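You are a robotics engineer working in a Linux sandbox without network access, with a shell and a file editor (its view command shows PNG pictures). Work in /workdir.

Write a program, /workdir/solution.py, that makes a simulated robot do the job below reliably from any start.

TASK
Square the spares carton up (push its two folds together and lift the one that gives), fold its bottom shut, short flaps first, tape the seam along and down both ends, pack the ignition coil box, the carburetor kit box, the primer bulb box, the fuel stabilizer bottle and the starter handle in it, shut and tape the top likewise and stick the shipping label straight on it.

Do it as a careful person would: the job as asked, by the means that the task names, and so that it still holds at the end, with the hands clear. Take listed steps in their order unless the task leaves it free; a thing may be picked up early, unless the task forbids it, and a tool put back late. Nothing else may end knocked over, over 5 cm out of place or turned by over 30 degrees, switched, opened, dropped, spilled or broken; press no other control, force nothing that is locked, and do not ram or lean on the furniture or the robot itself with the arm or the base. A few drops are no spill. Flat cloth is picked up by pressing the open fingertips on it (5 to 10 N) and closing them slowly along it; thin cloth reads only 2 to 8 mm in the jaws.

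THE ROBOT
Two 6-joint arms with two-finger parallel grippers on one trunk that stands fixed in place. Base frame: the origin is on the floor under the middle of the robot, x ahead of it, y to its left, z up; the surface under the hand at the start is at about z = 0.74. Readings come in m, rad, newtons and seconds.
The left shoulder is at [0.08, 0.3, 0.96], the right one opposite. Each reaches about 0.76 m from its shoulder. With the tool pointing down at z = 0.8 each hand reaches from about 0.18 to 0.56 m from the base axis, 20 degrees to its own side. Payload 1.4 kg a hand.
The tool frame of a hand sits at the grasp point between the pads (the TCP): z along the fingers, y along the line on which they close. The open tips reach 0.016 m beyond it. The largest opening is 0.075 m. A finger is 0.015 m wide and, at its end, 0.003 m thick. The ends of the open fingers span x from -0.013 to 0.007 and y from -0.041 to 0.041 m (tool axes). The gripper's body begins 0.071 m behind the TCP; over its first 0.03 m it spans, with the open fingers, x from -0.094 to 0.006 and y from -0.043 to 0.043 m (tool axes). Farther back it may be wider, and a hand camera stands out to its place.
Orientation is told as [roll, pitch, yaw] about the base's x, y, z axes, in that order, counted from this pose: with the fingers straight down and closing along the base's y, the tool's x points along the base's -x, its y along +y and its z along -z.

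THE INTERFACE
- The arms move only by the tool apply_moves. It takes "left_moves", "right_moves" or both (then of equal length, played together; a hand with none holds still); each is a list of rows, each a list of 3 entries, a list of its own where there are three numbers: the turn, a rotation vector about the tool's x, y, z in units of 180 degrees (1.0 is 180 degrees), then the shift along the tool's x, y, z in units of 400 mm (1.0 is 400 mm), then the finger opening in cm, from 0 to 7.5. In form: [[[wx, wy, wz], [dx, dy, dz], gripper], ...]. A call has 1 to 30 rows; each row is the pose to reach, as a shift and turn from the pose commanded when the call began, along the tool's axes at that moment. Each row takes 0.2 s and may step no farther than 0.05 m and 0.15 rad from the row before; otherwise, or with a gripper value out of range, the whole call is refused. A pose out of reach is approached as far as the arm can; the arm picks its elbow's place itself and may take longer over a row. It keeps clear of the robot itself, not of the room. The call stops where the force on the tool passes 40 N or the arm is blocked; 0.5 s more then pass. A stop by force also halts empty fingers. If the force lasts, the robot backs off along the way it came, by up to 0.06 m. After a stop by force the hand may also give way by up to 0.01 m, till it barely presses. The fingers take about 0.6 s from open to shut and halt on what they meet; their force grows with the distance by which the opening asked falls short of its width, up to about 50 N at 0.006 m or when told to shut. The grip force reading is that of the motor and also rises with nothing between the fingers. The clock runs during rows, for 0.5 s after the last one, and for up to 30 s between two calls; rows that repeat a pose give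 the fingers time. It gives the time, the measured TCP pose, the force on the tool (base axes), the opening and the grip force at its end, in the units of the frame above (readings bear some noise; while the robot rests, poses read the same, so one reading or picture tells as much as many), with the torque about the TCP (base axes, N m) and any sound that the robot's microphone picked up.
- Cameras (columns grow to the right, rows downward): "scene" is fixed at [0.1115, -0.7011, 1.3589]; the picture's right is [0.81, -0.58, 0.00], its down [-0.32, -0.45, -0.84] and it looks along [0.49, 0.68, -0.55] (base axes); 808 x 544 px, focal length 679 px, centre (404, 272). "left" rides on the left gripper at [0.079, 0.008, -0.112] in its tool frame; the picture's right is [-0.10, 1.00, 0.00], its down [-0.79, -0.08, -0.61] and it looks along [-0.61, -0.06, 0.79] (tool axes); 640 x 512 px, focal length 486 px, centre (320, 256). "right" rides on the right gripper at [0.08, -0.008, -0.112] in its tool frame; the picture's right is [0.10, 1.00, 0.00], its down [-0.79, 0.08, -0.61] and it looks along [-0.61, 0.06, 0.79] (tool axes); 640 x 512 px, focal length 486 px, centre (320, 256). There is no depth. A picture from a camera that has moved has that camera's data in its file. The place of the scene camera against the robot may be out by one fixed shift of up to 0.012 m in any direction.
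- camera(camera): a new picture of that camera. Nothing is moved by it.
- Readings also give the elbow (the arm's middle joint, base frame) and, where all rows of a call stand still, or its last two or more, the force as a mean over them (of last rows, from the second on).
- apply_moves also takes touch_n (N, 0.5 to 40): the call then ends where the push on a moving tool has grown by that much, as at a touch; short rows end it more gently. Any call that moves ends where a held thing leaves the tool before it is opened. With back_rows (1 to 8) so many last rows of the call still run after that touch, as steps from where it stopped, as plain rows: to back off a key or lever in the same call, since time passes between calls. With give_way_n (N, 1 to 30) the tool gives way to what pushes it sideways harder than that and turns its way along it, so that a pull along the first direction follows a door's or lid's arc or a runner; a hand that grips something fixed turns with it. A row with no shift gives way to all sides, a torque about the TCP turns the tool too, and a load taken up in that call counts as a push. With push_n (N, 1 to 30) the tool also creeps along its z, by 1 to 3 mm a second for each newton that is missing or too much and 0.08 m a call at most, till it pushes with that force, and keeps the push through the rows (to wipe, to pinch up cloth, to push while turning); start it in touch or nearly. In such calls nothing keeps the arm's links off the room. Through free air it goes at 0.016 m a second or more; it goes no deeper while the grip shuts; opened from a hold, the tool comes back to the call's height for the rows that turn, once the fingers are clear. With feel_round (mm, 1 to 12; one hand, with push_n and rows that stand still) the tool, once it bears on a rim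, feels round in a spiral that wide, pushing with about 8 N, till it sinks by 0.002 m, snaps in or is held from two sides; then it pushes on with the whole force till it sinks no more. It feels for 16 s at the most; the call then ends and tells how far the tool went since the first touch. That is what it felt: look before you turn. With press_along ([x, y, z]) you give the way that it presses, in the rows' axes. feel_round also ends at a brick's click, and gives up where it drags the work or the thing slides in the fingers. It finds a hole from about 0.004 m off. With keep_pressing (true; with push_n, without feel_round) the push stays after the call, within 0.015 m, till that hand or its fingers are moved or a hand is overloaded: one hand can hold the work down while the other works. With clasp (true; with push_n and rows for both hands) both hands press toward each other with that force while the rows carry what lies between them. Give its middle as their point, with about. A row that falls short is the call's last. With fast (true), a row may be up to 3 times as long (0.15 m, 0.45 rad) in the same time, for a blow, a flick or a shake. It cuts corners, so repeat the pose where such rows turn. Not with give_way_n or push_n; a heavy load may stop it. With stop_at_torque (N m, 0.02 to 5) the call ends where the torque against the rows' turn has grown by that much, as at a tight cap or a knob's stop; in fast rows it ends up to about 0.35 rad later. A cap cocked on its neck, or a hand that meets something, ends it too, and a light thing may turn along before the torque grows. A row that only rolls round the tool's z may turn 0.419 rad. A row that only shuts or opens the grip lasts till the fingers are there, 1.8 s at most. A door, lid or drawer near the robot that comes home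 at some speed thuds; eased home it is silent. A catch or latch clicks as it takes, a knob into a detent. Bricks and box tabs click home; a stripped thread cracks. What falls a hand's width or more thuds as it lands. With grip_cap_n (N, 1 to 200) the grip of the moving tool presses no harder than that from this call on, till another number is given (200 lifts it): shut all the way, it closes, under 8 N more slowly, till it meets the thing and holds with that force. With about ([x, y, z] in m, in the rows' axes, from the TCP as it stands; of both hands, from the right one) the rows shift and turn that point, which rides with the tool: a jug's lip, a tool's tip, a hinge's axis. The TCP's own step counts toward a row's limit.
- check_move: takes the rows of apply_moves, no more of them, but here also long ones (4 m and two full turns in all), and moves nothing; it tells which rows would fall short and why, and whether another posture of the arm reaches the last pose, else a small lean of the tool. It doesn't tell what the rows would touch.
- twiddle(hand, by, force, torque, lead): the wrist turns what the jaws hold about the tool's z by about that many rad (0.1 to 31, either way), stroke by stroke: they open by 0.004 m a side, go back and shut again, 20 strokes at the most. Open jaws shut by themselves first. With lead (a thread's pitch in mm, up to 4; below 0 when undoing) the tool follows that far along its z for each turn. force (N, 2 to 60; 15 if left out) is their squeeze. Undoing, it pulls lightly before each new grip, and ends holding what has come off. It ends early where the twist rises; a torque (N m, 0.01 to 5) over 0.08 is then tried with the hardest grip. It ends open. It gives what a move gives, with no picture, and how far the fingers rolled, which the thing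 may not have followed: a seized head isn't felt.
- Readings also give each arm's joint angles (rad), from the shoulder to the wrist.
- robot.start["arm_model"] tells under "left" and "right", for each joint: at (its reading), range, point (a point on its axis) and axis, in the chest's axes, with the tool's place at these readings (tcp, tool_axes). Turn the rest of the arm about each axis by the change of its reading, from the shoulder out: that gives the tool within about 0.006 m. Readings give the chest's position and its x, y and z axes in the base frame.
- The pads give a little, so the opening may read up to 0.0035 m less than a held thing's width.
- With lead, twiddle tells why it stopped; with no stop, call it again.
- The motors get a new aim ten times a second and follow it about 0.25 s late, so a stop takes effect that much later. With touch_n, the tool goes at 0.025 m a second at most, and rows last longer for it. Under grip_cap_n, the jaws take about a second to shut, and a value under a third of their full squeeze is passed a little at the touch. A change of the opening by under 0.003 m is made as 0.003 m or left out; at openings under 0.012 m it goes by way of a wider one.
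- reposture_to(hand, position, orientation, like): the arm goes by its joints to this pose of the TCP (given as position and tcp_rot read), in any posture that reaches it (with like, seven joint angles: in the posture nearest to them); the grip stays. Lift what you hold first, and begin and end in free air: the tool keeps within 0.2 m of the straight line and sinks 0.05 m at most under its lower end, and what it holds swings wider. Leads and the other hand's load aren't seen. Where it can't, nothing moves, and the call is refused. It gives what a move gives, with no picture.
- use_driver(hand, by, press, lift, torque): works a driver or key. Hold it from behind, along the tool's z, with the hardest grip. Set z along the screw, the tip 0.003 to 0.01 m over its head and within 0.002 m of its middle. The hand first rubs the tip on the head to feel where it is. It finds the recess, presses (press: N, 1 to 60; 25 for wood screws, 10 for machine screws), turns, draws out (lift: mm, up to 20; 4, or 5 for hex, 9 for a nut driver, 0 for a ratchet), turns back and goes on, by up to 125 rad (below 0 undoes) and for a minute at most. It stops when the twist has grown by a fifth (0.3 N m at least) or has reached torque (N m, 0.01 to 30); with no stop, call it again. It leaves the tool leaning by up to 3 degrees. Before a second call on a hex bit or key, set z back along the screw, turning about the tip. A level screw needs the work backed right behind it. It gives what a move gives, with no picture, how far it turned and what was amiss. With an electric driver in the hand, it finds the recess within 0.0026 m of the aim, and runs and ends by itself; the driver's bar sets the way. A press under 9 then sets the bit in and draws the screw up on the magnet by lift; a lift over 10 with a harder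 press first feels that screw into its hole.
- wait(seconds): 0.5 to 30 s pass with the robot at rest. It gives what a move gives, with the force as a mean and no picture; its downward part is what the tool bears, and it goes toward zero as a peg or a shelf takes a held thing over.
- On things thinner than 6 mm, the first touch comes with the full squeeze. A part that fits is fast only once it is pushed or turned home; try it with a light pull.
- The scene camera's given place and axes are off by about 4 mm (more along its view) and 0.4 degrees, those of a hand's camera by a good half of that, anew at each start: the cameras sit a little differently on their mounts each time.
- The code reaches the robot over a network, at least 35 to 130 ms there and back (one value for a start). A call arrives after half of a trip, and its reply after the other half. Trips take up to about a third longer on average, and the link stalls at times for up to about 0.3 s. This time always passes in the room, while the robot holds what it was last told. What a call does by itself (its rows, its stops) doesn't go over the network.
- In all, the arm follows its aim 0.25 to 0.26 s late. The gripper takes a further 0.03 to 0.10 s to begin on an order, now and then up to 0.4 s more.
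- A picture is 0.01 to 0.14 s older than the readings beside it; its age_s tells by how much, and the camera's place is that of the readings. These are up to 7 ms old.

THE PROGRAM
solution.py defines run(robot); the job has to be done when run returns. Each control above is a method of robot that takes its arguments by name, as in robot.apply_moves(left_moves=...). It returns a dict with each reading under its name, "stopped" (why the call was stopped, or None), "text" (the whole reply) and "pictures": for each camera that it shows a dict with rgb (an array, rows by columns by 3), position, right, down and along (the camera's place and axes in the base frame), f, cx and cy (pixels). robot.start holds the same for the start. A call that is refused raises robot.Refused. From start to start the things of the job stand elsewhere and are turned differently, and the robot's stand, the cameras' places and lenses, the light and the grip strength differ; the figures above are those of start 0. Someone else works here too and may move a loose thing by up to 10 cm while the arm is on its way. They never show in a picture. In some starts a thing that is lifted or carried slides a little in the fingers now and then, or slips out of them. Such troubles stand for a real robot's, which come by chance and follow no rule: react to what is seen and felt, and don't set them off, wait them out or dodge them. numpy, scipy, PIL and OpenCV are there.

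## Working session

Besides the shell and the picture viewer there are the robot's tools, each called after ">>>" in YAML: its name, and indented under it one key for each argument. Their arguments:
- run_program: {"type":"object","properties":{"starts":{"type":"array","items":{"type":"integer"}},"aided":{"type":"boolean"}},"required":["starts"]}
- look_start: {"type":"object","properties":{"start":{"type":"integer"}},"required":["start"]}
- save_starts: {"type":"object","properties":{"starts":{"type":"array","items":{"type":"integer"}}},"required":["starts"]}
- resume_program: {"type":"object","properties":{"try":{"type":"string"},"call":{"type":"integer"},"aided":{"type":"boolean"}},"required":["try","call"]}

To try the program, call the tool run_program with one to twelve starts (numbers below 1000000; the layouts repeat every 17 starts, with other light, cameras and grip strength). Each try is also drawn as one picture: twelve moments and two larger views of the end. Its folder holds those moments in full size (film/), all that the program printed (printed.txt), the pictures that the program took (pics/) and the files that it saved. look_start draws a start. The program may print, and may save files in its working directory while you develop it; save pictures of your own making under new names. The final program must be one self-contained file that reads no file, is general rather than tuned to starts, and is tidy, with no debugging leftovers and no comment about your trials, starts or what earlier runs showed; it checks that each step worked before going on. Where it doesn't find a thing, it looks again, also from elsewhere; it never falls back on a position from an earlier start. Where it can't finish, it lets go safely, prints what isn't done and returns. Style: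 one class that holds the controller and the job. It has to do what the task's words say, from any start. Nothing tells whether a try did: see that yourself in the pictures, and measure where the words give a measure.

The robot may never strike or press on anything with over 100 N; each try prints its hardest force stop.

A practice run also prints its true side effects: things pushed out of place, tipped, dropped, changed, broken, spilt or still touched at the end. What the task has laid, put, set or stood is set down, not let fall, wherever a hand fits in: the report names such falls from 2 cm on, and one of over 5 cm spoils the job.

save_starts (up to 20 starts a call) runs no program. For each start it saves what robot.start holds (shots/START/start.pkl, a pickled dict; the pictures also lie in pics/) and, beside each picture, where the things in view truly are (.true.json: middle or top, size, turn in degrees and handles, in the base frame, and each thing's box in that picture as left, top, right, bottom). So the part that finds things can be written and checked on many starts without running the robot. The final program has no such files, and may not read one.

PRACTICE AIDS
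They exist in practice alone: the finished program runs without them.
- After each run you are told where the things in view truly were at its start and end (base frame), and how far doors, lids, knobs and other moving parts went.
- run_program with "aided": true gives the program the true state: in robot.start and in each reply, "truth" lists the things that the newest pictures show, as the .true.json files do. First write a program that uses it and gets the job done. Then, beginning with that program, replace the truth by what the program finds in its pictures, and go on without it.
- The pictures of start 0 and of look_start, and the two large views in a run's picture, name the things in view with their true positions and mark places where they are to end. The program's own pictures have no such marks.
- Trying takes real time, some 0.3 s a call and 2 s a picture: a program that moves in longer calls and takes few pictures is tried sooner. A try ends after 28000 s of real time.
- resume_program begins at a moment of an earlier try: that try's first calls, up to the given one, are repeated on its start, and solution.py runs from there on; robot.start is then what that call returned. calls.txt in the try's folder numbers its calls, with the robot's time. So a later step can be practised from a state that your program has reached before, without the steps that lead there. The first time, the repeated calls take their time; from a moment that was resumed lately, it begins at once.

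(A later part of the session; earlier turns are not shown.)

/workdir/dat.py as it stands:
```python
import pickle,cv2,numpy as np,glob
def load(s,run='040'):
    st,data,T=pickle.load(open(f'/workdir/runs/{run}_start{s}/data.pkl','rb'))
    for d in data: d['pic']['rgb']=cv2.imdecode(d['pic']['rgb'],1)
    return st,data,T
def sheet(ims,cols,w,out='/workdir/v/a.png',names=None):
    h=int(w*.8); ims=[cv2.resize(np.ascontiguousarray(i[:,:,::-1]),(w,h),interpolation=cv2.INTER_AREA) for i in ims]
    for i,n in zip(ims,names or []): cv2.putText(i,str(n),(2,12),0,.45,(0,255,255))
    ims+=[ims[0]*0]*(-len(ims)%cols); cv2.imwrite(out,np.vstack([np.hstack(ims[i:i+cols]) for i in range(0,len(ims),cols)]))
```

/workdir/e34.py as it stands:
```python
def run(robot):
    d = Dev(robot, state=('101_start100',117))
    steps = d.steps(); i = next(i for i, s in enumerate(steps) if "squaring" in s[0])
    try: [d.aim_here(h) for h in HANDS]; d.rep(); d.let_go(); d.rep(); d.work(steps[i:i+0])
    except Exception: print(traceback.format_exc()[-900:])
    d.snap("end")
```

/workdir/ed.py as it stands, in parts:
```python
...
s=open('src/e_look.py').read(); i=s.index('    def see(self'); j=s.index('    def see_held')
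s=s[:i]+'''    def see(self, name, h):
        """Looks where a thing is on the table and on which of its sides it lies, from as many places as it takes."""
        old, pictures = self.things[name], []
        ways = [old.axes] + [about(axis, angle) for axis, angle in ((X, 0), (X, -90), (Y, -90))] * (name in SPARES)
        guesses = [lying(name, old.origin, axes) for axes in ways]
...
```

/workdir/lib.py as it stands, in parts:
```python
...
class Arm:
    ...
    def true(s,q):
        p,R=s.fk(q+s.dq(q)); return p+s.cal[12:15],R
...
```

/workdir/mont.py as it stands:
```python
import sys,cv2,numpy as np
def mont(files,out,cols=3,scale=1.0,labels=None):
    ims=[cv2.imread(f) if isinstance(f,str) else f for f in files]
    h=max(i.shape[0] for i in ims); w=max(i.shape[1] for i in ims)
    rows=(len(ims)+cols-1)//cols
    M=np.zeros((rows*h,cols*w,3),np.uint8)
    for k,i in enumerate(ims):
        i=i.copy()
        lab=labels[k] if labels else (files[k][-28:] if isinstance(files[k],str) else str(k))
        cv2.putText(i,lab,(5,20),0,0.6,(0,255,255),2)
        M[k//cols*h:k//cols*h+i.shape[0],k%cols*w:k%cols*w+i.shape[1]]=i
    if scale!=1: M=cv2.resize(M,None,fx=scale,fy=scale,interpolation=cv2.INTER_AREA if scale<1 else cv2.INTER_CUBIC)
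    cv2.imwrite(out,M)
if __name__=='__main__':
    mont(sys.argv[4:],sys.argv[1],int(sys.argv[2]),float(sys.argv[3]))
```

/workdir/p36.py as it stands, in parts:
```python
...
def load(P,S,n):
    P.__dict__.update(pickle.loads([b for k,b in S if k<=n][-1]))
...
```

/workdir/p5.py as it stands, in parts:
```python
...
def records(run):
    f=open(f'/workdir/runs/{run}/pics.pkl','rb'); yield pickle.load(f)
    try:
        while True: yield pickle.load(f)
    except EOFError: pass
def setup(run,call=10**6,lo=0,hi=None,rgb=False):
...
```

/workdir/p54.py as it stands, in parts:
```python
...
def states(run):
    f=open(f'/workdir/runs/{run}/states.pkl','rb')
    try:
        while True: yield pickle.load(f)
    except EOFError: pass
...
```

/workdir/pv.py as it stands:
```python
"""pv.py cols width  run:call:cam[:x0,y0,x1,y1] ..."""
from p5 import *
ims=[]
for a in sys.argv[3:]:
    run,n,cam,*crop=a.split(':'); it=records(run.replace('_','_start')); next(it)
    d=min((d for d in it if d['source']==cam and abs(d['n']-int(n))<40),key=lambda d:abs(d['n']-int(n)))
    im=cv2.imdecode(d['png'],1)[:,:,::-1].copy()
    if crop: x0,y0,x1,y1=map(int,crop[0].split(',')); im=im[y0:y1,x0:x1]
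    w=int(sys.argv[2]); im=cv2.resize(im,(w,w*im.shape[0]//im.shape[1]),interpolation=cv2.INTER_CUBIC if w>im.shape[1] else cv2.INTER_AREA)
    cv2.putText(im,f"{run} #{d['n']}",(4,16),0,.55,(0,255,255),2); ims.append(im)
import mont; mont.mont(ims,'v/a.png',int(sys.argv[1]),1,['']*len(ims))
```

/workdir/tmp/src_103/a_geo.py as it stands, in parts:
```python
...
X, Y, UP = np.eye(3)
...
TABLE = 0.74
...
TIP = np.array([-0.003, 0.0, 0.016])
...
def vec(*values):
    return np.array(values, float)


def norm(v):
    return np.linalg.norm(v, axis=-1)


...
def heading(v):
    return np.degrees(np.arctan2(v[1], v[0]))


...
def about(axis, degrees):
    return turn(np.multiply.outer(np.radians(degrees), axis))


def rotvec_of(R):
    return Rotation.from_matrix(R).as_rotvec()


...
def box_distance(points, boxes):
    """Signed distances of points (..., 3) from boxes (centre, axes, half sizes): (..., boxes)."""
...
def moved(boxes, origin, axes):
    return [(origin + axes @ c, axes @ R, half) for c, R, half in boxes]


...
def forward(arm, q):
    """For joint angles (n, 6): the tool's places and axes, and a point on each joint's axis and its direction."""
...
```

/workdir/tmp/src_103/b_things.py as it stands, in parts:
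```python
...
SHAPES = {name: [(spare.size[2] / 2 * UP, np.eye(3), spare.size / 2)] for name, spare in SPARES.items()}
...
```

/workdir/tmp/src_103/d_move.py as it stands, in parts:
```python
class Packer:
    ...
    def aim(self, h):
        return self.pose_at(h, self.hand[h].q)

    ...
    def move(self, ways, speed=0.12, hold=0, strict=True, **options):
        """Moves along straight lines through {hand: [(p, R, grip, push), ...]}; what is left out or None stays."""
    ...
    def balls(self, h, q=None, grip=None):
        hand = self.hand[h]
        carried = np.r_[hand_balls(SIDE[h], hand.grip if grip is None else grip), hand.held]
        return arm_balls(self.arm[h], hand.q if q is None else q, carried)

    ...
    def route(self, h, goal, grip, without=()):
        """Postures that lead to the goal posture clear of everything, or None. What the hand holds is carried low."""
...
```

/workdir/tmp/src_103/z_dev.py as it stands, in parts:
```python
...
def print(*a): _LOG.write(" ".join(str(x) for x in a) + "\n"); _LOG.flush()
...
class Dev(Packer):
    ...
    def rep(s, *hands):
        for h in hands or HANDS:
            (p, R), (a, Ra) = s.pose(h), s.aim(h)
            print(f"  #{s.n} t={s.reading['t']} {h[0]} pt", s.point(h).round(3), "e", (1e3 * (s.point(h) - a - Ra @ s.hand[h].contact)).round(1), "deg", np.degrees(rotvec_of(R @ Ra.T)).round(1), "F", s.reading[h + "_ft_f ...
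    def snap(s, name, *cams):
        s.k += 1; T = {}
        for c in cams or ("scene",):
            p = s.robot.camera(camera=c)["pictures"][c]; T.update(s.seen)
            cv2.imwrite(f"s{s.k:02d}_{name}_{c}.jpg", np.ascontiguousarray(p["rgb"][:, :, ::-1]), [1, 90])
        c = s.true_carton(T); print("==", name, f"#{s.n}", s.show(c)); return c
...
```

View /workdir/v/a.png

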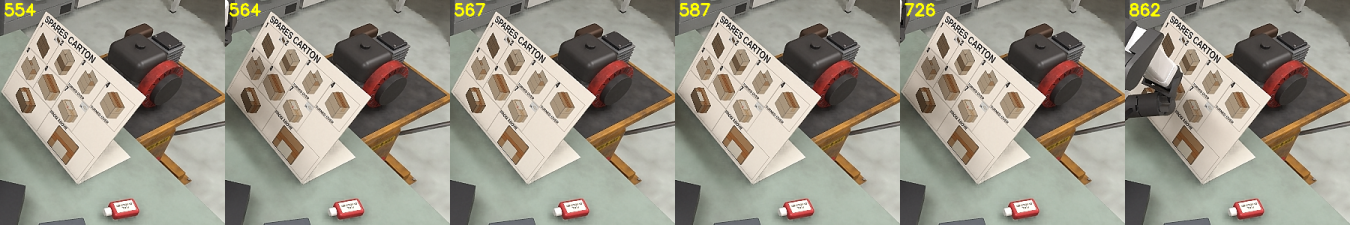

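```bash
cd /workdir && cat > p58.py <<'EOF'
"""least gap of the arms (at the ends of plays) and along recorded calls to the TRUE leaflet"""
import sys,pickle
from p5 import *
run=sys.argv[1]
print(open(f'runs/{run}/calls.txt').read()[:600])
f=open(f'runs/{run}/states.pkl','rb'); last=None
try:
    while True:
        n,b=pickle.load(f); s=pickle.loads(b)
        if 'leaflet' in s['things']:
            t=s['things']['leaflet']; cur=(*t.origin[:2].round(3),round(heading(t.axes[:,0]),1))
            if cur!=last: print(n,cur)
            last=cur
except EOFError: pass
EOF
python3 p58.py 103_start117;  python3 p58.py 103_start134 | tail -5; cat src/a_geo.py | sed -n 60,215p
```

```text
1 2.3 s apply_moves
2 4.5 s apply_moves
3 4.6 s camera
4 8.5 s apply_moves
5 8.6 s camera
6 10.8 s apply_moves
7 10.9 s camera
8 14.2 s apply_moves
9 14.2 s camera
10 16.5 s apply_moves
11 16.5 s camera
12 18.8 s apply_moves
13 18.8 s camera
14 20.9 s apply_moves
15 20.9 s camera
16 25.9 s apply_moves
17 26.9 s apply_moves
18 30.7 s apply_moves
19 30.7 s camera
20 33.0 s apply_moves
21 33.1 s camera
22 36.3 s apply_moves
23 36.4 s camera
24 38.7 s apply_moves
25 38.8 s camera
26 41.2 s apply_moves
27 41.3 s camera
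28 43.4 s apply_moves
29 43.4 s camera
30 48.2 s apply_moves
31 49.2 s apply_mov
41 (np.float64(0.48), np.float64(-0.5), np.float64(-137.1))
67 (np.float64(0.481), np.float64(-0.499), np.float64(-136.9))
97 (np.float64(0.481), np.float64(-0.5), np.float64(-136.8))
30 48.0 s apply_moves
31 49.0 s apply_mov
41 (np.float64(0.484), np.float64(-0.49), np.float64(-136.7))
67 (np.float64(0.482), np.float64(-0.491), np.float64(-136.9))
97 (np.float64(0.485), np.float64(-0.491), np.float64(-136.5))
def heading(v):
    return np.degrees(np.arctan2(v[1], v[0]))


def level(degrees):
    """The level unit vector with this heading."""
    return vec(cos(degrees), sin(degrees), 0)


def turn(rotvec):
    return Rotation.from_rotvec(rotvec).as_matrix()


def about(axis, degrees):
    return turn(np.multiply.outer(np.radians(degrees), axis))


def rotvec_of(R):
    return Rotation.from_matrix(R).as_rotvec()


def frame(z, x):
    """The axes with z as given and x as near to the given as can be."""
    z = unit(z)
    x = unit(x - z * (x @ z))
    return np.stack([x, np.cross(z, x), z], 1)


def box_distance(points, boxes):
    """Signed distances of points (..., 3) from boxes (centre, axes, half sizes): (..., boxes)."""
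    centre, axes, half = (np.array(part) for part in zip(*boxes))
    local = points @ axes.transpose(1, 0, 2).reshape(3, -1) - np.einsum("bi,bij->bj", centre, axes).ravel()
    out = np.abs(local.reshape(*points.shape[:-1], -1, 3)) - half
    beyond = np.maximum(out, 0)
    return np.sqrt(np.einsum("...i,...i", beyond, beyond)) + np.minimum(out.max(-1), 0)


def moved(boxes, origin, axes):
    return [(origin + axes @ c, axes @ R, half) for c, R, half in boxes]


# ---------------------------------------------------------------- arms

def make_arm(model, chest, chest_axes):
    """An arm's geometry in the base frame, with its errors: joint offsets (6), base shift (3), camera mount (6)."""
    axis = unit(np.array(model["axis"])[JOINTS] @ chest_axes)
    return SimpleNamespace(
        at=np.array(model["at"])[JOINTS], range=np.array(model["range"])[JOINTS],
        point=np.array(model["point"])[JOINTS] @ chest_axes + chest, axis=axis,
        skew=np.array([np.cross(np.eye(3), a) for a in axis]),
        tcp=np.array(model["tcp"]) @ chest_axes + chest,
        tool=Rotation.from_matrix((np.array(model["tool_axes"]) @ chest_axes).T).as_matrix(), error=np.zeros(15))


def forward(arm, q):
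    """For joint angles (n, 6): the tool's places and axes, and a point on each joint's axis and its direction."""
    d = np.atleast_2d(q) - arm.at
    R, t = np.broadcast_to(np.eye(3), (len(d), 3, 3)), np.zeros((len(d), 3))
    points, axes = [], []
    for i, K in enumerate(arm.skew):
        points.append(R @ arm.point[i] + t)
        axes.append(R @ arm.axis[i])
        R = R @ (np.eye(3) + np.sin(d[:, i, None, None]) * K + (1 - np.cos(d[:, i, None, None])) * (K @ K))
        t = points[-1] - R @ arm.point[i]
    return R @ arm.tcp + t, R @ arm.tool, np.stack(points, 1), np.stack(axes, 1)


def inverse(arm, p, R):
    """Joint angles for tool poses (n, 3), (n, 3, 3) in closed form, and how far inside their ranges they lie."""
    p, R = np.atleast_2d(p), R.reshape(-1, 3, 3)
    across, z0 = arm.axis[1], arm.tool[:, 2]
    out0 = np.cross(across, UP)

    def planar(v):
        return v @ out0 + 1j * v[2]

    wrist0 = arm.point[5] + arm.axis[5] * ((arm.point[4] - arm.point[5]) @ arm.axis[5])
    upper, fore = planar(arm.point[2] - arm.point[1]), planar(arm.point[3] - arm.point[2])
    wrist = p + R @ (arm.tool.T @ (wrist0 - arm.tcp)) - arm.point[0]
    swing = np.arctan2(wrist[:, 1], wrist[:, 0])
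    out = np.stack([np.cos(swing), np.sin(swing), 0 * swing], 1)
    z = R[:, :, 2]
    pitch = -np.angle(((z * out).sum(1) + 1j * z[:, 2]) / planar(z0))
    span = ((wrist * out).sum(1) + 1j * wrist[:, 2] - planar(wrist0 - arm.point[3]) * np.exp(-1j * pitch)
            - planar(arm.point[1] - arm.point[0]))
    stretch = (abs(span) ** 2 - abs(upper) ** 2 - abs(fore) ** 2) / (2 * abs(upper) * abs(fore))
    elbow = np.arccos(np.clip(stretch, -1, 1)) + np.angle(fore / upper)
    shoulder = -np.angle(span / (upper + fore * np.exp(-1j * elbow)))
    yaw = np.arcsin(np.clip((z * np.cross(UP, out)).sum(1), -1, 1)) - np.arcsin(z0 @ across)
    link = planar(arm.axis[4]) * np.exp(-1j * pitch)
    link = out * link.real[:, None] + UP * link.imag[:, None]
    roll = np.angle((arm.axis[4] @ (arm.tool[:, 0] + 1j * arm.tool[:, 1])) / (link * (R[:, :, 0] + 1j * R[:, :, 1])).sum(1))
    q = arm.at + np.stack([
        np.sign(arm.axis[0, 2]) * (swing - np.arctan2(out0[1], out0[0])), shoulder, elbow, pitch - shoulder - elbow,
        yaw * np.sign(np.cross(arm.axis[4], z0) @ across), roll * np.sign(arm.axis[5] @ z0)], 1)
    middle = arm.range.mean(1)
    q = (q - middle + np.pi) % (2 * np.pi) - np.pi + middle
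    margin = np.minimum(q - arm.range[:, 0], arm.range[:, 1] - q).min(1)
    return q, np.min([margin, 1.2 * (0.99 - stretch), 3 * (norm(wrist[:, :2]) - 0.06)], 0)


def joint_torques(points, axes, at, force):
    """The torques about the joints of a force (n, 3) that acts at (n, 3)."""
    return (np.cross(axes, at[:, None] - points) * np.reshape(force, (-1, 1, 3))).sum(2)


def own_weight(arm, q):
    """The torques of the arm's own weight about its joints."""
    p, R, P, A = forward(arm, q)
    lumps = np.stack([(P[:, 1] + P[:, 2]) / 2, P[:, 2], (P[:, 2] + P[:, 3]) / 2, P[:, 3], P[:, 4], P[:, 5],
                      p + R @ vec(-0.04, 0, -0.08)], 1)
    mass = (vec(2, 2, 3, 3, 4, 5, 6) > np.arange(6)[:, None]) * vec(1, 0.4, 0.6, 0.4, 0.4, 0.4, 0.7)
    lever = mass @ lumps - mass.sum(1)[:, None] * P
    return -9.81 * (A[..., 0] * lever[..., 1] - A[..., 1] * lever[..., 0])


def hand_balls(side, opening):
    """Balls (x, y, z, radius) in the tool's axes that fill the hand; the first four are the fingertips."""
    gap = opening / 200
    balls = [(x, s * (gap + 0.0015), 0.0135, 0.0025) for s in (-1, 1) for x in (-0.006, 0.0)]
    for z, back, radius in ((0.003, -0.011, 0.003), (-0.008, -0.016, 0.004), (-0.02, -0.03, 0.006),
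                            (-0.034, -0.05, 0.008), (-0.048, -0.068, 0.01), (-0.062, -0.086, 0.011)):
        for x in np.linspace(back + radius, 0.006 - radius, int((0.006 - back) / (2.6 * radius)) + 1):
            balls += [(x, s * (gap + radius), z, radius) for s in (-1, 1)]
    balls += [(x, y, -0.086, 0.017) for x in (-0.079, -0.044, -0.009) for y in (-0.029, 0, 0.029)]
    balls += [(-0.044, 0, -0.115, 0.034), (-0.044, 0, -0.15, 0.034)]
    balls += [(0.01, side * 0.004, -0.125, 0.012), (0.035, side * 0.006, -0.125, 0.009),
              (0.058, side * 0.007, -0.124, 0.009), (0.087, side * 0.008, -0.123, 0.021)]
    return np.array(balls)


def arm_balls(arm, q, carried):
    """Centres (n, m, 3) and radii (m) of the balls that fill the hand with what it carries, and the arm."""
    p, R, P, A = forward(arm, q)
    upper, fore = P[:, 2] - P[:, 1], P[:, 3] - P[:, 2]
    crank = 0.06 * unit(np.cross(fore, A[:, 1]))
    wrist = p + R @ vec(-0.044, 0, -0.167)
    links = [P[:, 1] + f * upper for f in (0.3, 0.55, 0.8, 1.0)]
    links += [P[:, 2] + f * fore + (1 - f) * crank for f in (0.2, 0.4, 0.6, 0.8, 1.0)]
    links += [(P[:, 3] + wrist) / 2, wrist + 0.055 * unit(P[:, 4] - wrist)]
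    centres = np.concatenate([p[:, None] + carried[:, :3] @ R.transpose(0, 2, 1), np.stack(links, 1)], 1)
    return centres + arm.error[6:9], np.r_[carried[:, 3], 0.04, 0.04, 0.04, 0.048, 0.048, np.full(6, 0.038)]


def tool_turns(step=10, rolls=24):
    """Tool orientations spread evenly over all that point down or about level."""
    count = int(41253 / step ** 2)
    height = 1 - 2 * (np.arange(count) + 0.5) / count
    aims = [frame(level(137.508 * i) * np.sqrt(1 - h * h) + h * UP, X + 0.01 * Y) for i, h in enumerate(height) if h < 0.1]
    return (np.array(aims)[:, None] @ turn(np.outer(np.arange(rolls) * 2 * np.pi / rolls, UP))).reshape(-1, 3, 3)


def touching(point, normal, R):
    """The TCP's place at which the shut fingertips, turned as R (..., 3, 3), touch a face at this point."""
    reach = 0.004 * np.abs(normal @ R[..., 0].T) + 0.003 * np.abs(normal @ R[..., 1].T)
    return point - R @ TIP + np.multiply.outer(reach, normal)
```

```bash
cd /workdir && cat > p58.py <<'EOF'
"""least gap of the arms at the ends of plays (and on the straight joint line between) to the TRUE leaflet"""
import sys,pickle
from p5 import *
run=sys.argv[1]; lo,hi=int(sys.argv[2]),int(sys.argv[3])
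P,_=setup(run,97,lo=10**7)
it=records(run); next(it); tr=[]
for d in it:
    t=d['truth'].get('leaflet')
    if t: tr.append((d['n'],t))
print([n for n,t in tr if lo<=n<=hi][:60])
f=open(f'runs/{run}/states.pkl','rb'); last=None
try:
    while True:
        n,b=pickle.load(f)
        if n>hi: break
        if n<lo or (last and n==last[0]): continue
        s=pickle.loads(b); P.hand=s['hand']; t=[t for m,t in tr if m<=n or m==tr[0][0]][-1]
        boxes=moved(SHAPES['leaflet'],vec(*t['centre'][:2],TABLE),about(UP,t['yaw']))
        if 'leaflet' in s['things']:
            th=s['things']['leaflet']; mine=moved(SHAPES['leaflet'],th.origin,th.axes)
        else: mine=boxes
        q=P.hand['right'].q
        c,r=P.balls('right',q[None]); g=(box_distance(c,boxes).min(-1)-r)[0]; gm=(box_distance(c,mine).min(-1)-r).min()
        gl=9
        if last:
            c2,r2=P.balls('right',np.linspace(last[1],q,30)); gl=(box_distance(c2,boxes).min(-1)-r2).min()
        if g.min()<0.03 or gl<0.02: print(n,'gap %.3f mine %.3f line %.3f'%(g.min(),gm,gl),'ball',g.argmin()-len(r),c[0,g.argmin()].round(3),P.hand['right'].load)
        last=(n,q)
except EOFError: pass
EOF
python3 p58.py 103_start134 3 260; echo; python3 p58.py 103_start117 850 870; python3 - <<'EOF'
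import json,glob
f=glob.glob('/workdir/shots/15/pics/*scene.true.json')+glob.glob('/workdir/shots/15/*scene.true.json')
for t in json.load(open(f[0])) if f else []:
    if isinstance(t,dict) and 'leaflet' in t.get('name',''): print(t)
EOF
```

```text
[3, 5, 7, 9, 11, 13, 15, 19, 21, 25, 33, 35, 38, 43, 45, 47, 49, 51, 53, 77, 80, 82, 85, 113, 179, 186, 189, 203, 213, 234, 235, 236, 246, 248, 249, 253, 254, 255]
112 gap 0.060 mine 0.059 line -0.074 ball -27 [ 0.252 -0.661  0.908] fuel stabilizer bottle
125 gap 0.253 mine 0.250 line -0.056 ball -25 [ 0.428 -0.103  0.912] None
134 gap 0.195 mine 0.194 line -0.061 ball -18 [ 0.11  -0.696  0.81 ] starter handle
148 gap 0.286 mine 0.284 line -0.073 ball -12 [ 0.411 -0.057  0.893] None
161 gap 0.309 mine 0.309 line -0.083 ball -33 [-0.019 -0.642  0.939] primer bulb box
178 gap 0.127 mine 0.125 line -0.055 ball -67 [ 0.498 -0.196  0.824] None
188 gap 0.015 mine 0.004 line -0.084 ball -24 [ 0.323 -0.643  0.956] ignition coil box
189 gap 0.015 mine 0.004 line 0.015 ball -24 [ 0.323 -0.643  0.956] ignition coil box
190 gap 0.015 mine 0.004 line 0.015 ball -24 [ 0.323 -0.643  0.956] ignition coil box
191 gap 0.015 mine 0.004 line 0.015 ball -24 [ 0.323 -0.643  0.956] ignition coil box
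192 gap 0.006 mine 0.004 line 0.005 ball -2 [ 0.355 -0.678  0.999] ignition coil box
193 gap 0.006 mine 0.004 line 0.006 ball -2 [ 0.355 -0.678  0.999] ignition coil box
194 gap 0.005 mine 0.003 line 0.005 ball -3 [ 0.353 -0.675  1.02 ] ignition coil box
195 gap 0.004 mine 0.002 line 0.004 ball -3 [ 0.353 -0.675  1.016] ignition coil box
196 gap 0.005 mine 0.002 line 0.004 ball -3 [ 0.354 -0.676  1.016] ignition coil box
197 gap 0.005 mine 0.002 line 0.005 ball -3 [ 0.354 -0.676  1.016] None
198 gap 0.006 mine 0.003 line 0.005 ball -2 [ 0.355 -0.678  1.009] None
199 gap 0.015 mine 0.004 line 0.006 ball -15 [ 0.323 -0.643  0.956] None
200 gap 0.015 mine 0.004 line 0.015 ball -15 [ 0.323 -0.643  0.956] None
202 gap 0.154 mine 0.158 line -0.073 ball -12 [ 0.495 -0.146  0.859] None
215 gap 0.350 mine 0.336 line -0.073 ball -21 [-0.075 -0.57   0.854] carburetor kit box

[865]
860 gap 0.080 mine 0.082 line -0.040 ball -1 [ 0.351 -0.414  0.947] None
864 gap 0.192 mine 0.170 line -0.041 ball -12 [ 0.118 -0.674  0.91 ] None
```

```bash
cd /workdir && cat > p59.py <<'EOF'
"""re-plan the route of one call and give its gaps to the TRUE leaflet, also with the arm's lag"""
import sys,pickle
from p5 import *
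run=sys.argv[1]; calls=list(map(int,sys.argv[2:]))
P,_=setup(run,97,lo=10**7)
it=records(run); next(it); tr=[(d['n'],d['truth']['leaflet']) for d in it if 'leaflet' in d['truth']]
f=open(f'runs/{run}/states.pkl','rb'); S=[]
try:
    while True:
        n,b=pickle.load(f)
        if min(calls)-6<=n<=max(calls)+3: S.append((n,b))
except EOFError: pass
for call in calls:
    k=next(i for i,(n,b) in enumerate(S) if n>=call); end=pickle.loads(S[k][1]); pre=pickle.loads(S[k-2][1]); beg=pickle.loads(S[k-1][1])
    rnd=pre['random']; P.__dict__.update(beg); P.random=rnd
    t=[t for m,t in tr if m<=S[k-1][0]][-1]; boxes=moved(SHAPES['leaflet'],vec(*t['centre'][:2],TABLE),about(UP,t['yaw']))
    way=P.route('right',end['hand']['right'].q,end['hand']['right'].grip)
    same=P.random.bit_generator.state==beg['random'].bit_generator.state
    way=np.r_[[P.hand['right'].q],way]
    c,r=P.balls('right',way,max(end['hand']['right'].grip,beg['hand']['right'].grip)); g=box_distance(c,boxes).min(-1)-r
    places,axes,_,_=forward(P.arm['right'],way)
    steps=np.max([norm(np.diff(places,axis=0))/0.045,np.abs(np.diff(way,axis=0)).max(1)/0.14,norm(rotvec_of(axes[:-1].transpose(0,2,1)@axes[1:]))/0.135],0)
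    run_=np.r_[0,np.cumsum(steps+1e-9)]; tt=np.arange(0,run_[-1]+3,.05); q=np.stack([np.interp(tt,run_,j) for j in way.T],1); ql=q.copy()
    for i in range(1,len(q)): ql[i]=ql[i-1]+(q[i]-ql[i-1])*(.01/.2)
    c2,r2=P.balls('right',ql); g2=box_distance(c2,boxes).min(-1)-r2
    i,j=np.unravel_index(g.argmin(),g.shape)
    print(call,S[k-1][0],S[k][0],'same rng',same,'gap %.3f'%g.min(),'lagged %.3f'%g2.min(),'ball',j-len(r),c[i,j].round(3),'len',len(way))
    if len(calls)==1:
        for i in range(0,len(way),4): print(places[i].round(3),way[i].round(2),g[i].min().round(3),g[i].argmin()-len(r),c[i,g[i].argmin()].round(3))
EOF
python3 p59.py 103_start117 864; python3 p59.py 103_start134 112 125 134 148 161 178; sed -n 860,866p runs/103_start117/calls.txt
```

```text
864 863 864 same rng True gap 0.028 lagged 0.033 ball -48 [ 0.379 -0.637  1.024] len 50
[ 0.271 -0.231  0.941] [-0.36  0.38  2.14  1.31  0.51 -0.26] 0.08 -1 [ 0.351 -0.414  0.947]
[ 0.316 -0.255  0.983] [-0.44  0.32  1.99  1.36  0.39 -0.32] 0.063 -1 [ 0.369 -0.446  0.997]
[ 0.348 -0.285  1.02 ] [-0.51  0.27  1.85  1.37  0.33 -0.33] 0.054 -1 [ 0.378 -0.479  1.048]
[ 0.371 -0.331  1.021] [-0.58  0.27  1.72  1.27  0.46 -0.17] 0.057 -1 [ 0.386 -0.516  1.088]
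[ 0.394 -0.384  1.03 ] [-0.66  0.26  1.6   1.17  0.6  -0.01] 0.041 -34 [ 0.412 -0.497  1.033]
[ 0.413 -0.445  1.05 ] [-0.73  0.26  1.47  1.06  0.73  0.15] 0.042 -46 [ 0.408 -0.519  1.045]
[ 0.425 -0.51   1.082] [-0.81  0.26  1.35  0.96  0.87  0.31] 0.037 -67 [ 0.423 -0.534  1.045]
[ 0.417 -0.588  1.051] [-0.91  0.35  1.34  0.82  0.96  0.24] 0.029 -54 [ 0.394 -0.615  1.029]
[ 0.389 -0.665  0.994] [-1.02  0.46  1.37  0.67  1.03  0.1 ] 0.044 -41 [ 0.399 -0.637  1.037]
[ 0.345 -0.734  0.937] [-1.13  0.58  1.39  0.52  1.11 -0.05] 0.053 -27 [ 0.345 -0.692  0.997]
[ 0.287 -0.775  0.891] [-1.22  0.67  1.39  0.49  1.23 -0.1 ] 0.109 -27 [ 0.301 -0.732  0.95 ]
[ 0.223 -0.788  0.859] [-1.31  0.74  1.34  0.58  1.38 -0.06] 0.152 -27 [ 0.254 -0.754  0.92 ]
[ 0.158 -0.79   0.832] [-1.39  0.81  1.29  0.67  1.53 -0.02] 0.185 -12 [ 0.126 -0.674  0.912]
112 110 112 same rng True gap 0.036 lagged 0.032 ball -20 [ 0.251 -0.607  0.893] len 76
125 124 125 same rng True gap 0.022 lagged 0.021 ball -12 [ 0.326 -0.592  1.033] len 67
134 132 134 same rng True gap 0.041 lagged 0.044 ball -14 [ 0.303 -0.519  0.881] len 101
148 146 148 same rng True gap 0.026 lagged 0.026 ball -12 [ 0.331 -0.609  1.051] len 79
161 159 161 same rng True gap 0.030 lagged 0.030 ball -35 [ 0.504 -0.426  1.04 ] len 96
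178 176 178 same rng True gap 0.033 lagged 0.042 ball -67 [ 0.603 -0.33   1.014] len 67
860 1380.4 s apply_moves
861 1380.4 s camera
862 1380.6 s camera
863 1385.2 s apply_moves
864 1391.1 s apply_moves
865 1391.2 s camera
866 1392.5 s apply_moves
```

```bash
cd /workdir && sed -n 18,75p runs/103_start93/log.txt | cut -c1-200; python3 p54.py 101 103 2>&1 | cut -c1-220; grep -n "def good_enough" -A12 src/*.py
```

```text
   press carton {'left': array([ 0.1, -0. , -1. ]), 'right': array([ 0.1, -0. , -1. ])} 1.3
   astray ['fuel stabilizer bottle', 'ignition coil box', 'starter handle']
   move plan starter left 0.0 0.0 0.0 0.013 0.0 0.0 1.3
   move plan starter right 0.0 0.0 -40.0 0.013 0.0 0.0 0.05
   move plan starter left 0.0 180.0 0.0 0.013 0.0 0.0 1.3
   approach starter -8 2 mm -0.4 deg -> -5 -1 mm -1.1 deg dz -0 0.95 43 [np.float64(0.35), np.float64(0.46)]
   grip starter 0.0259 15.7
   held starter #87 [0.0015 0.0019 2.7379] 0.7
   held starter #89 [0.0014 0.0018 2.7639] 0.8
  #97 t=210.4 l pt [0.306 0.344 0.746] e [2.8 1.1 0.9] deg [-0.  -0.4  0.2] F [0.3, -0.5, -0.1] w 0.0257 15.6
  #98 t=211.4 l pt [0.305 0.343 0.746] e [5.  0.9 0.7] deg [-0.1 -0.3  0.1] F [0.4, 0.2, 1.2] w 0.0257 15.6
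   astray ['fuel stabilizer bottle', 'ignition coil box']
   move plan fuel st left 0.0 0.0 -5.0 -0.009999999999999998 0.0 0.0 1.28
   move plan fuel st left 0.0 180.0 -5.0 -0.009999999999999998 0.0 0.0 1.28
   approach fuel st -9 3 mm -0.1 deg -> -10 1 mm -0.0 deg dz -1 0.99 108 [np.float64(0.29), np.float64(0.81)]
   grip fuel st 0.0438 11.7
   held fuel st #114 [ 0.0027  0.001  -1.321 ] 0.8
   held fuel st #116 [ 0.001   0.0021 -1.4689] 0.68
  #126 t=244.2 l pt [0.52  0.38  0.747] e [-0.6 -1.  -0.1] deg [-0.2  0.4 -0.1] F [0.2, 0.4, 0.0] w 0.0438 12.2
  #127 t=245.2 l pt [0.522 0.381 0.748] e [ 0.2 -0.9  1. ] deg [-0.1  0.3 -0.1] F [-1.4, -0.7, -1.0] w 0.0438 12.5
   astray ['ignition coil box']
   drag plan ignitio [-0.0147  0.0906  0.    ] [-0.0294  0.1812  0.    ] 2.34
   press ignitio {'left': array([ 0.4, -0.1, -0.9])} 1.2
   approach ignitio -13 4 mm 0.1 deg -> -10 2 mm -0.2 deg dz -1 0.98 63 [np.float64(0.49), np.float64(0.98)]
  #138 t=260.3 l pt [0.637 0.146 0.754] e [-15.9   8.1 -22.2] deg [1.  4.2 0.3] F [-1.0, 0.8, 0.1] w 0.0 14.6
  #139 t=265.9 l pt [0.596 0.336 0.744] e [-27.8  17.2 -32.1] deg [0.7 6.8 2.3] F [1.9, 0.2, -0.1] w 0.0 15.0
   find ignitio #143 -14 5 mm 0.4 deg 1.00 71 | -14 5 mm 0.5 deg 1.00 71
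   astray []
   press carton {'left': array([ 0.1, -0. , -1. ]), 'right': array([ 0.1, -0. , -1. ])} 1.3
  #153 t=286.5 l pt [ 0.452 -0.027  0.752] e [-0.7 -0.1  3. ] deg [ 0.1 -0.1  0.1] F [2.2, -0.8, 8.2] w 0.0 14.3
  #153 t=286.5 r pt [ 0.412 -0.201  0.75 ] e [0.  1.6 1. ] deg [ 0.1 -0.1  0.5] F [0.9, 0.6, 14.3] w 0.0 43.4
  #154 t=292.1 l pt [0.376 0.081 0.752] e [ 6.3 -6.5  3. ] deg [-2.2 -0.7  0.2] F [1.4, -3.9, 7.4] w 0.0 14.5
  #154 t=292.1 r pt [ 0.415 -0.093  0.751] e [ 5.  -5.4  2.2] deg [-1.6 -1.2  0.3] F [-0.7, -3.9, 9.0] w 0.0 42.9
   find carton #160 -9 4 0 mm -0.4 deg sk 2/2 1.00 192 | -9 4 0 mm -0.4 deg sk 2/2 1.00 192
   drag plan carton [0. 0. 0.] [0. 0. 0.] -1.76
   astray ['carburetor kit box']
   move plan carbure left 0.0 0.0 0.0 0.0 0.0 0.0 1.3
   move plan carbure left 180.0 0.0 -15.0 0.0 0.0 0.0 1.25
   approach carbure -8 0 mm -0.3 deg -> -7 -1 mm -0.2 deg dz 1 1.0 56 [np.float64(0.43), np.float64(1.0)]
   grip carbure 0.0472 8.7
   held carbure #173 [-0.0014  0.0018 -0.1604] 1.0
   held carbure #175 [-0.0005  0.0025  0.2887] 0.98
  #185 t=332.6 l pt [0.572 0.264 0.752] e [ 2.  -0.2  6.8] deg [-0.1  0.1 -0.1] F [-1.1, 0.9, 0.5] w 0.0472 8.5
  #186 t=333.6 l pt [0.567 0.266 0.747] e [-0.6  1.   1.3] deg [-0.1  0.6  0.1] F [1.5, 0.4, -0.1] w 0.0472 8.7
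   astray []
  #201 t=353.8 l pt [0.381 0.186 0.742] e [-2.3 -0.5  1.8] deg [ 0.1  0.6 -0. ] F [0.1, 4.4, 8.3] w 0.0 45.0
  #201 t=353.8 r pt [ 0.414 -0.171  0.749] e [ 7.2 -5.   2.2] deg [-0.4 -1.1 -0.3] F [1.2, -1.6, -0.3] w 0.0 43.3
   lift 2: r 0.1510 skew 3 [-2.3 18.4 -2. ] [-4.3 -0.6  2.1]
   lift 10: r 0.1518 skew 12 [-2.4 18.2 -2.7] [-4.9 -0.7  1.9]
   lift 25: r 0.1531 skew 27 [-3.4 16.4 -7.2] [-4.4 -1.3  2.1]
   lift 45: r 0.1539 skew 50 [ -3.9  10.6 -10.3] [-3.7 -1.8  1.4]
   lift 70: r 0.1550 skew 72 [-3.6  5.  -9.2] [-2.7 -1.3  1.6]
   lift 100: r 0.1585 skew 99 [ -4.7   1.1 -14.3] [-1.5 -0.2  1.6]
== handover #209 at [0.392 0.097 0.818] x -88.4 z [1.   0.03 0.01] skew 106 bot [0 0 ? 0] top [? 0 0 0]
  #209 t=369.6 l pt [0.382 0.186 0.742] e [-1.5 -0.2  1.6] deg [-0.2  0.6 -0.1] F [-2.9, -0.9, 5.7] w 0.0 45.4
  #209 t=369.6 r pt [0.392 0.016 0.894] e [35.9  6.1  4. ] deg [ 0.9 -7.6 -2. ] F [3.7, 1.8, 9.4] w 0.0 43.7
== alone #213 at [0.391 0.099 0.816] x -88.6 z [1.   0.02 0.02] skew 108 bot [? 0 0 0] top [? 0 0 0]
  #213 t=376.9 l pt [0.347 0.124 0.891] e [-1.4  1.7 -1.4] deg [ 0.7  0.  -0.1] F [2.0, 0.1, 10.7] w 0.0 45.2
101_start81  #505 primer  r0.60 want[-179.  -36.] got[-168.  -29.    0.] 0.9 rel70 tz-0.9 F 5.1 4.6 ez-1.4
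101_start82  #133 ignitio r0.58 want[-23. 153.] got[-16. 148.   0.] 1.0 rel14 tz-1.0 F 4.2 3.5 ez-4.4
101_start82  #696 ignitio r0.53 want[-116.  -43.] got[-108.  -40.    0.] 0.9 rel60 tz-1.0 F 6.1 4.6 ez-3.3
101_start86  #452 fuel st r0.53 want[-125.   -6.] got[ 66. -16.   0.] -0.5 rel74 tz-1.0 F 0.7 -1.2 ez-19.1
101_start86  #465 fuel st r0.60 want[-187.   10.] got[-174.    9.    0.] 0.9 rel79 tz-0.8 F 6.7 5.7 ez2.
101_start86  #514 ignitio r0.61 want[-194.  -65.] got[-187.  -63.    0.] 1.0 rel65 tz-0.9 F 5.1 4.6 ez-1.1
101_start90  #144 ignitio r0.61 want[ 44. 258.] got[ 19. 221.   0.] 0.8 rel13 tz-0.8 F 4.3 3.3 ez-6.8
101_start94  #481 fuel st r0.68 want[-244.   16.] got[-234.   16.    0.] 1.0 rel74 tz-0.7 F 6.8 6.4 ez10.6
101_start94  #531 ignitio r0.64 want[-227.   18.] got[-207.   13.    0.] 0.9 rel53 tz-0.7 F 5.0 4.7 ez7.4
101_start94  #602 primer  r0.68 want[-209. -110.] got[-192. -105.    0.] 0.9 rel16 tz-0.7 F 4.5 3.7 ez-0.9
101_start95  #602 fuel st r0.51 want[-135.   26.] got[-127.   24.    0.] 0.9 rel44 tz-1.0 F 7.2 7.7 ez2.9
103_start92  #502 carbure r0.60 want[-165.   39.] got[-161.   39.    0.] 1.0 rel58 tz-0.9 F 4.3 5.3 ez0.8
103_start93  #138 ignitio r0.62 want[-29. 181.] got[58. 57.  0.] 0.3 rel6 tz-0.9 F 0.1 -0.1 ez-32.1
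103_start93  #521 ignitio r0.67 want[-244.   16.] got[-6.  1.  0.] 0.0 rel84 tz-0.7 F 4.9 0.6 ez-27.3
103_start93  #535 ignitio r0.66 want[-236.   11.] got[2. 0. 0.] -0.0 rel82 tz-0.7 F 5.0 -0.3 ez-25.5
103_start93  #547 ignitio r0.66 want[-235.   12.] got[0. 0. 0.] 0.0 rel82 tz-0.7 F 5.6 1.1 ez-25.6
103_start93  #560 ignitio r0.66 want[-234.   12.] got[-44.  -2.   8.] 0.2 rel82 tz-0.7 F 8.3 1.4 ez-24.1
103_start98  #561 primer  r0.60 want[-181.  -43.] got[-57.   0.   4.] 0.3 rel68 tz-0.9 F 3.2 -0.6 ez-27.3
103_start98  #577 primer  r0.54 want[-126.  -42.] got[-111.  -33.    0.] 0.9 rel64 tz-1.0 F 4.6 5.6 ez3.6
103_start98  #609 primer  r0.40 want[  3. -67.] got[  3. -55.   0.] 0.8 rel15 tz-1.0 F 4.8 3.5 ez2.8
103_start99  #183 ignitio r0.58 want[-35. 153.] got[-28. 149.   0.] 1.0 rel18 tz-1.0 F 2.9 4.1 ez-1.2
103_start99  #679 primer  r0.61 want[-147. -174.] got[-122. -150.    0.] 0.8 rel18 tz-0.8 F 5.3 7.6 ez4.3
src/g_job.py:52:    def good_enough(plans, worth=0.35):
src/g_job.py-53-        """The first plan that is at ease, else the best."""
src/g_job.py-54-        seen = []
src/g_job.py-55-        for plan in plans:
src/g_job.py-56-            seen.append(plan)
src/g_job.py-57-            if plan.worth > worth:
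src/g_job.py-58-                break
src/g_job.py-59-        return max(seen, key=lambda plan: plan.worth)
src/g_job.py-60-
src/g_job.py-61-    def stand(self, end, place):
src/g_job.py-62-        """Stands the carton at a work place with this end up: tips it as often as it takes, and turns it.
src/g_job.py-63-
src/g_job.py-64-        Where it hasn't followed a turn, the next turn is wider."""
```

```bash
cd /workdir && cat > p60.py <<'EOF'
import sys
from p5 import *
run,name,lo,hi=sys.argv[1],sys.argv[2],int(sys.argv[3]),int(sys.argv[4])
it=records(run); next(it)
for d in it:
    if lo<=d['n']<=hi:
        t=[v for k,v in d['truth'].items() if k.startswith(name)]
        print(d['n'],d['source'],t and (t[0]['centre'],t[0]['yaw'],t[0].get('tilt')))
f=open(f'runs/{run}/states.pkl','rb'); last=None
P,_=setup(run,lo,lo=10**7)
try:
    while True:
        n,b=pickle.load(f)
        if n>hi: break
        if n<lo or n==last: continue
        last=n; s=pickle.loads(b); P.hand=s['hand']; t=[v for k,v in s['things'].items() if k.startswith(name)]
        h=sys.argv[5]; p,R=P.aim(h); print(n,'aim tip',(p+R@TIP).round(3),'z',R[:,2].round(2),'x',R[:,0].round(2),'push',P.hand[h].push.round(1),'trim',np.degrees(P.hand[h].trim).round(1),t and (t[0].origin.round(3),round(heading(t[0].axes[:,0]))))
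except EOFError: pass
EOF
python3 p60.py 103_start93 ign 132 143 left; python3 p60.py 101_start86 fuel 446 456 left;  python3 p60.py 103_start98 primer 555 566 left; python3 pv.py 3 520 103_93:134:left 103_93:142:left 103_93:143:scene
```

```text
133 left ([0.662, 0.144, 0.758], 93.0, 0)
142 left ([0.72, 0.201, 0.758], 92.0, 0)
143 scene ([0.72, 0.201, 0.758], 92.0, 0)
132 aim tip [0.65  0.14  0.827] z [ 0.44 -0.09 -0.9 ] x [0.22 0.97 0.01] push [0. 0. 0.] trim [0. 0. 0. 0. 0. 0.] (array([0.649, 0.148, 0.74 ]), 93)
133 aim tip [0.65  0.14  0.827] z [ 0.44 -0.09 -0.9 ] x [0.22 0.97 0.01] push [0. 0. 0.] trim [0. 0. 0. 0. 0. 0.] (array([0.652, 0.146, 0.739]), 93)
134 aim tip [0.653 0.138 0.787] z [ 0.44 -0.09 -0.9 ] x [0.22 0.97 0.01] push [0. 0. 0.] trim [0. 0. 0. 0. 0. 0.] (array([0.652, 0.146, 0.739]), 93)
135 aim tip [0.653 0.138 0.787] z [ 0.44 -0.09 -0.9 ] x [0.22 0.97 0.01] push [0. 0. 0.] trim [-0.5  1.1 -1.2  0.2  0.   0.1] (array([0.652, 0.146, 0.739]), 93)
136 aim tip [0.653 0.138 0.787] z [ 0.44 -0.09 -0.9 ] x [0.22 0.97 0.01] push [0. 0. 0.] trim [-0.6  0.4 -1.   0.   0.   0.2] (array([0.652, 0.146, 0.739]), 93)
137 aim tip [0.653 0.138 0.787] z [ 0.44 -0.09 -0.9 ] x [0.22 0.97 0.01] push [0. 0. 0.] trim [-0.8 -0.1 -0.8  0.3  0.  -0. ] (array([0.652, 0.146, 0.739]), 93)
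138 aim tip [0.653 0.138 0.777] z [ 0.44 -0.09 -0.9 ] x [0.22 0.97 0.01] push [ 0.   0.  -4.5] trim [-0.8 -0.1 -0.8  0.3  0.  -0. ] (array([0.652, 0.146, 0.739]), 93)
139 aim tip [0.624 0.319 0.777] z [ 0.44 -0.09 -0.9 ] x [0.22 0.97 0.01] push [-0.2  1.3 -4.5] trim [-0.8 -0.1 -0.8  0.3  0.  -0. ] (array([0.652, 0.146, 0.739]), 93)
140 aim tip [0.596 0.336 0.794] z [ 0.33 -0.06 -0.94] x [ 0.18  0.98 -0.  ] push [0. 0. 0.] trim [-0.8 -0.1 -0.8  0.3  0.  -0. ] (array([0.652, 0.146, 0.739]), 93)
141 aim tip [0.608 0.274 0.849] z [ 0.39 -0.34 -0.85] x [ 0.26  0.93 -0.25] push [0. 0. 0.] trim [0. 0. 0. 0. 0. 0.] (array([0.644, 0.178, 0.74 ]), 93)
143 aim tip [0.608 0.274 0.849] z [ 0.39 -0.34 -0.85] x [ 0.26  0.93 -0.25] push [0. 0. 0.] trim [0. 0. 0. 0. 0. 0.] (array([0.706, 0.206, 0.74 ]), -88)
447 left ([0.589, 0.227, 0.753], -103.0, 0)
456 left ([0.655, 0.211, 0.753], -104.0, 0)
446 aim tip [0.593 0.229 0.817] z [ 0.26 -0.12 -0.96] x [-0.93 -0.3  -0.22] push [0. 0. 0.] trim [0. 0. 0. 0. 0. 0.] (array([0.588, 0.228, 0.74 ]), -102)
447 aim tip [0.593 0.229 0.817] z [ 0.26 -0.12 -0.96] x [-0.93 -0.3  -0.22] push [0. 0. 0.] trim [0. 0. 0. 0. 0. 0.] (array([0.588, 0.225, 0.737]), -104)
448 aim tip [0.593 0.225 0.774] z [ 0.26 -0.12 -0.96] x [-0.93 -0.3  -0.22] push [0. 0. 0.] trim [0. 0. 0. 0. 0. 0.] (array([0.588, 0.225, 0.737]), -104)
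449 aim tip [0.593 0.225 0.774] z [ 0.26 -0.12 -0.96] x [-0.93 -0.3  -0.22] push [0. 0. 0.] trim [ 0.1  1.1 -0.8  0.   0.2  0. ] (array([0.588, 0.225, 0.737]), -104)
450 aim tip [0.593 0.225 0.774] z [ 0.26 -0.12 -0.96] x [-0.93 -0.3  -0.22] push [0. 0. 0.] trim [ 0.   0.8 -1.5  0.4  0.4 -0.1] (array([0.588, 0.225, 0.737]), -104)
451 aim tip [0.593 0.225 0.774] z [ 0.26 -0.12 -0.96] x [-0.93 -0.3  -0.22] push [0. 0. 0.] trim [-0.1  0.4 -1.1  0.5  0.5 -0.2] (array([0.588, 0.225, 0.737]), -104)
452 aim tip [0.593 0.225 0.764] z [ 0.26 -0.12 -0.96] x [-0.93 -0.3  -0.22] push [ 0.   0.  -4.5] trim [-0.1  0.4 -1.1  0.5  0.5 -0.2] (array([0.588, 0.225, 0.737]), -104)
453 aim tip [0.468 0.219 0.764] z [ 0.26 -0.12 -0.96] x [-0.93 -0.3  -0.22] push [-1.3 -0.1 -4.5] trim [-0.1  0.4 -1.1  0.5  0.5 -0.2] (array([0.588, 0.225, 0.737]), -104)
454 aim tip [0.441 0.223 0.795] z [ 0.16 -0.1  -0.98] x [-0.95 -0.29 -0.12] push [0. 0. 0.] trim [-0.1  0.4 -1.1  0.5  0.5 -0.2] (array([0.588, 0.225, 0.737]), -104)
455 aim tip [0.467 0.302 0.821] z [ 0.38 -0.67 -0.64] x [-0.9  -0.43 -0.09] push [0. 0. 0.] trim [0. 0. 0. 0. 0. 0.] (array([0.567, 0.227, 0.74 ]), -102)
556 left ([0.656, 0.314, 0.756], 81.0, 0)
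565 left ([0.599, 0.314, 0.76], 82.0, 90)
566 scene ([0.599, 0.314, 0.76], 82.0, 90)
555 aim tip [0.657 0.316 0.824] z [ 0.44 -0.09 -0.9 ] x [ 0.24 -0.95  0.21] push [0. 0. 0.] trim [0. 0. 0. 0. 0. 0.] (array([0.65 , 0.314, 0.74 ]), 83)
556 aim tip [0.657 0.316 0.824] z [ 0.44 -0.09 -0.9 ] x [ 0.24 -0.95  0.21] push [0. 0. 0.] trim [0. 0. 0. 0. 0. 0.] (array([0.651, 0.312, 0.738]), 81)
557 aim tip [0.658 0.314 0.782] z [ 0.44 -0.09 -0.9 ] x [ 0.24 -0.95  0.21] push [0. 0. 0.] trim [0. 0. 0. 0. 0. 0.] (array([0.651, 0.312, 0.738]), 81)
558 aim tip [0.658 0.314 0.782] z [ 0.44 -0.09 -0.9 ] x [ 0.24 -0.95  0.21] push [0. 0. 0.] trim [0.  0.5 0.  0.2 0.2 0. ] (array([0.651, 0.312, 0.738]), 81)
559 aim tip [0.658 0.314 0.782] z [ 0.44 -0.09 -0.9 ] x [ 0.24 -0.95  0.21] push [0. 0. 0.] trim [ 0.   0.1 -0.1  0.5  0.4  0. ] (array([0.651, 0.312, 0.738]), 81)
560 aim tip [0.658 0.314 0.782] z [ 0.44 -0.09 -0.9 ] x [ 0.24 -0.95  0.21] push [0. 0. 0.] trim [ 0.  -0.1 -0.3  0.7  0.5  0. ] (array([0.651, 0.312, 0.738]), 81)
561 aim tip [0.658 0.314 0.772] z [ 0.44 -0.09 -0.9 ] x [ 0.24 -0.95  0.21] push [ 0.   0.  -4.5] trim [ 0.  -0.1 -0.3  0.7  0.5  0. ] (array([0.651, 0.312, 0.738]), 81)
562 aim tip [0.476 0.271 0.772] z [ 0.44 -0.09 -0.9 ] x [ 0.24 -0.95  0.21] push [-1.3 -0.3 -4.5] trim [ 0.  -0.1 -0.3  0.7  0.5  0. ] (array([0.651, 0.312, 0.738]), 81)
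563 aim tip [0.439 0.271 0.794] z [ 0.3  -0.09 -0.95] x [ 0.26 -0.95  0.17] push [0. 0. 0.] trim [ 0.  -0.1 -0.3  0.7  0.5  0. ] (array([0.651, 0.312, 0.738]), 81)
564 aim tip [0.541 0.365 0.853] z [ 0.55 -0.65 -0.52] x [ 0.04 -0.6   0.8 ] push [0. 0. 0.] trim [0. 0. 0. 0. 0. 0.] (array([0.62 , 0.307, 0.74 ]), 83)
566 aim tip [0.541 0.365 0.853] z [ 0.55 -0.65 -0.52] x [ 0.04 -0.6   0.8 ] push [0. 0. 0.] trim [0. 0. 0. 0. 0. 0.] (array([0.595, 0.313, 0.74 ]), 83)
```

```bash
cd /workdir && cat rs.sh e32.py b2.sh; cat > e44.py <<'EOF'


def run(robot):
    P = Dev(robot, state=("103_start93", 137))
    h = "left"
    def st(tag):
        P.snap(tag, "left"); t = P.seen.get("ignition coil box"); print("   coil", t and (t["centre"], t["yaw"], t["tilt"])); P.rep(h)
    st("a")
    p, R = P.aim(h)
    P.move({h: [(p - 0.01 * UP,)]}, speed=0.04, hold=1, strict=False); st("b")
    for f in (1.5, 3, 4.5, 7):
        P.move({h: [(None, None, None, -f * UP)]}, speed=0.04, hold=1, strict=False); st("f")
EOF
./b2.sh e44.py; grep -n "def setup" -B1 -A3 p5.py | head; python3 - <<'EOF'
import pickle
f=open('/workdir/runs/103_start93/states.pkl','rb')
import types
try:
    while True:
        n,b=pickle.load(f)
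        if 135<=n<=138: print(n,pickle.loads(b)['hand']['left'].trim.round(3))
        if n>138: break
except EOFError: pass
EOF
```

```text
#!/bin/bash
# rs.sh RUN CALL "first step words" N  -> solution.py continues N steps from there
cat > e34.py <<F
def run(robot):
    d = Dev(robot, state=('$1',$2))
    steps = d.steps(); i = next(i for i, s in enumerate(steps) if "$3" in s[0])
    try: $5; d.work(steps[i:i+$4])
    except Exception: print(traceback.format_exc()[-900:])
    d.snap("end")
F
sed -i 's/try: ; /try: /' e34.py; ./b2.sh e34.py
def run(robot):
    d = Dev(robot)
    try: d.work(d.steps())
    except Exception: print(traceback.format_exc()[-900:])
    d.snap("end")
#!/bin/bash
cat src/[a-y]_*.py src/z_dev.py "$@" > solution.py; python3 -m py_compile solution.py
12-    except EOFError: pass
13:def setup(run,call=10**6,lo=0,hi=None,rgb=False):
14-    it=records(run); r=Rob(); r.start=next(it); os.makedirs('tmp/p',exist_ok=True); os.chdir('tmp/p'); P=Dev(r,state=(run,call)); os.chdir('/workdir'); pics=[]
15-    P.save=lambda:0
16-    for d in it:
135 [-0.008  0.02  -0.02   0.003  0.     0.003]
135 [-0.011  0.008 -0.017  0.001  0.     0.004]
136 [-0.011  0.008 -0.017  0.001  0.     0.004]
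136 [-0.014 -0.003 -0.014  0.005  0.    -0.   ]
137 [-0.014 -0.003 -0.014  0.005  0.    -0.   ]
137 [-0.014 -0.003 -0.014  0.005  0.    -0.   ]
138 [-0.014 -0.003 -0.014  0.005  0.    -0.   ]
138 [-0.014 -0.003 -0.014  0.005  0.    -0.   ]
```

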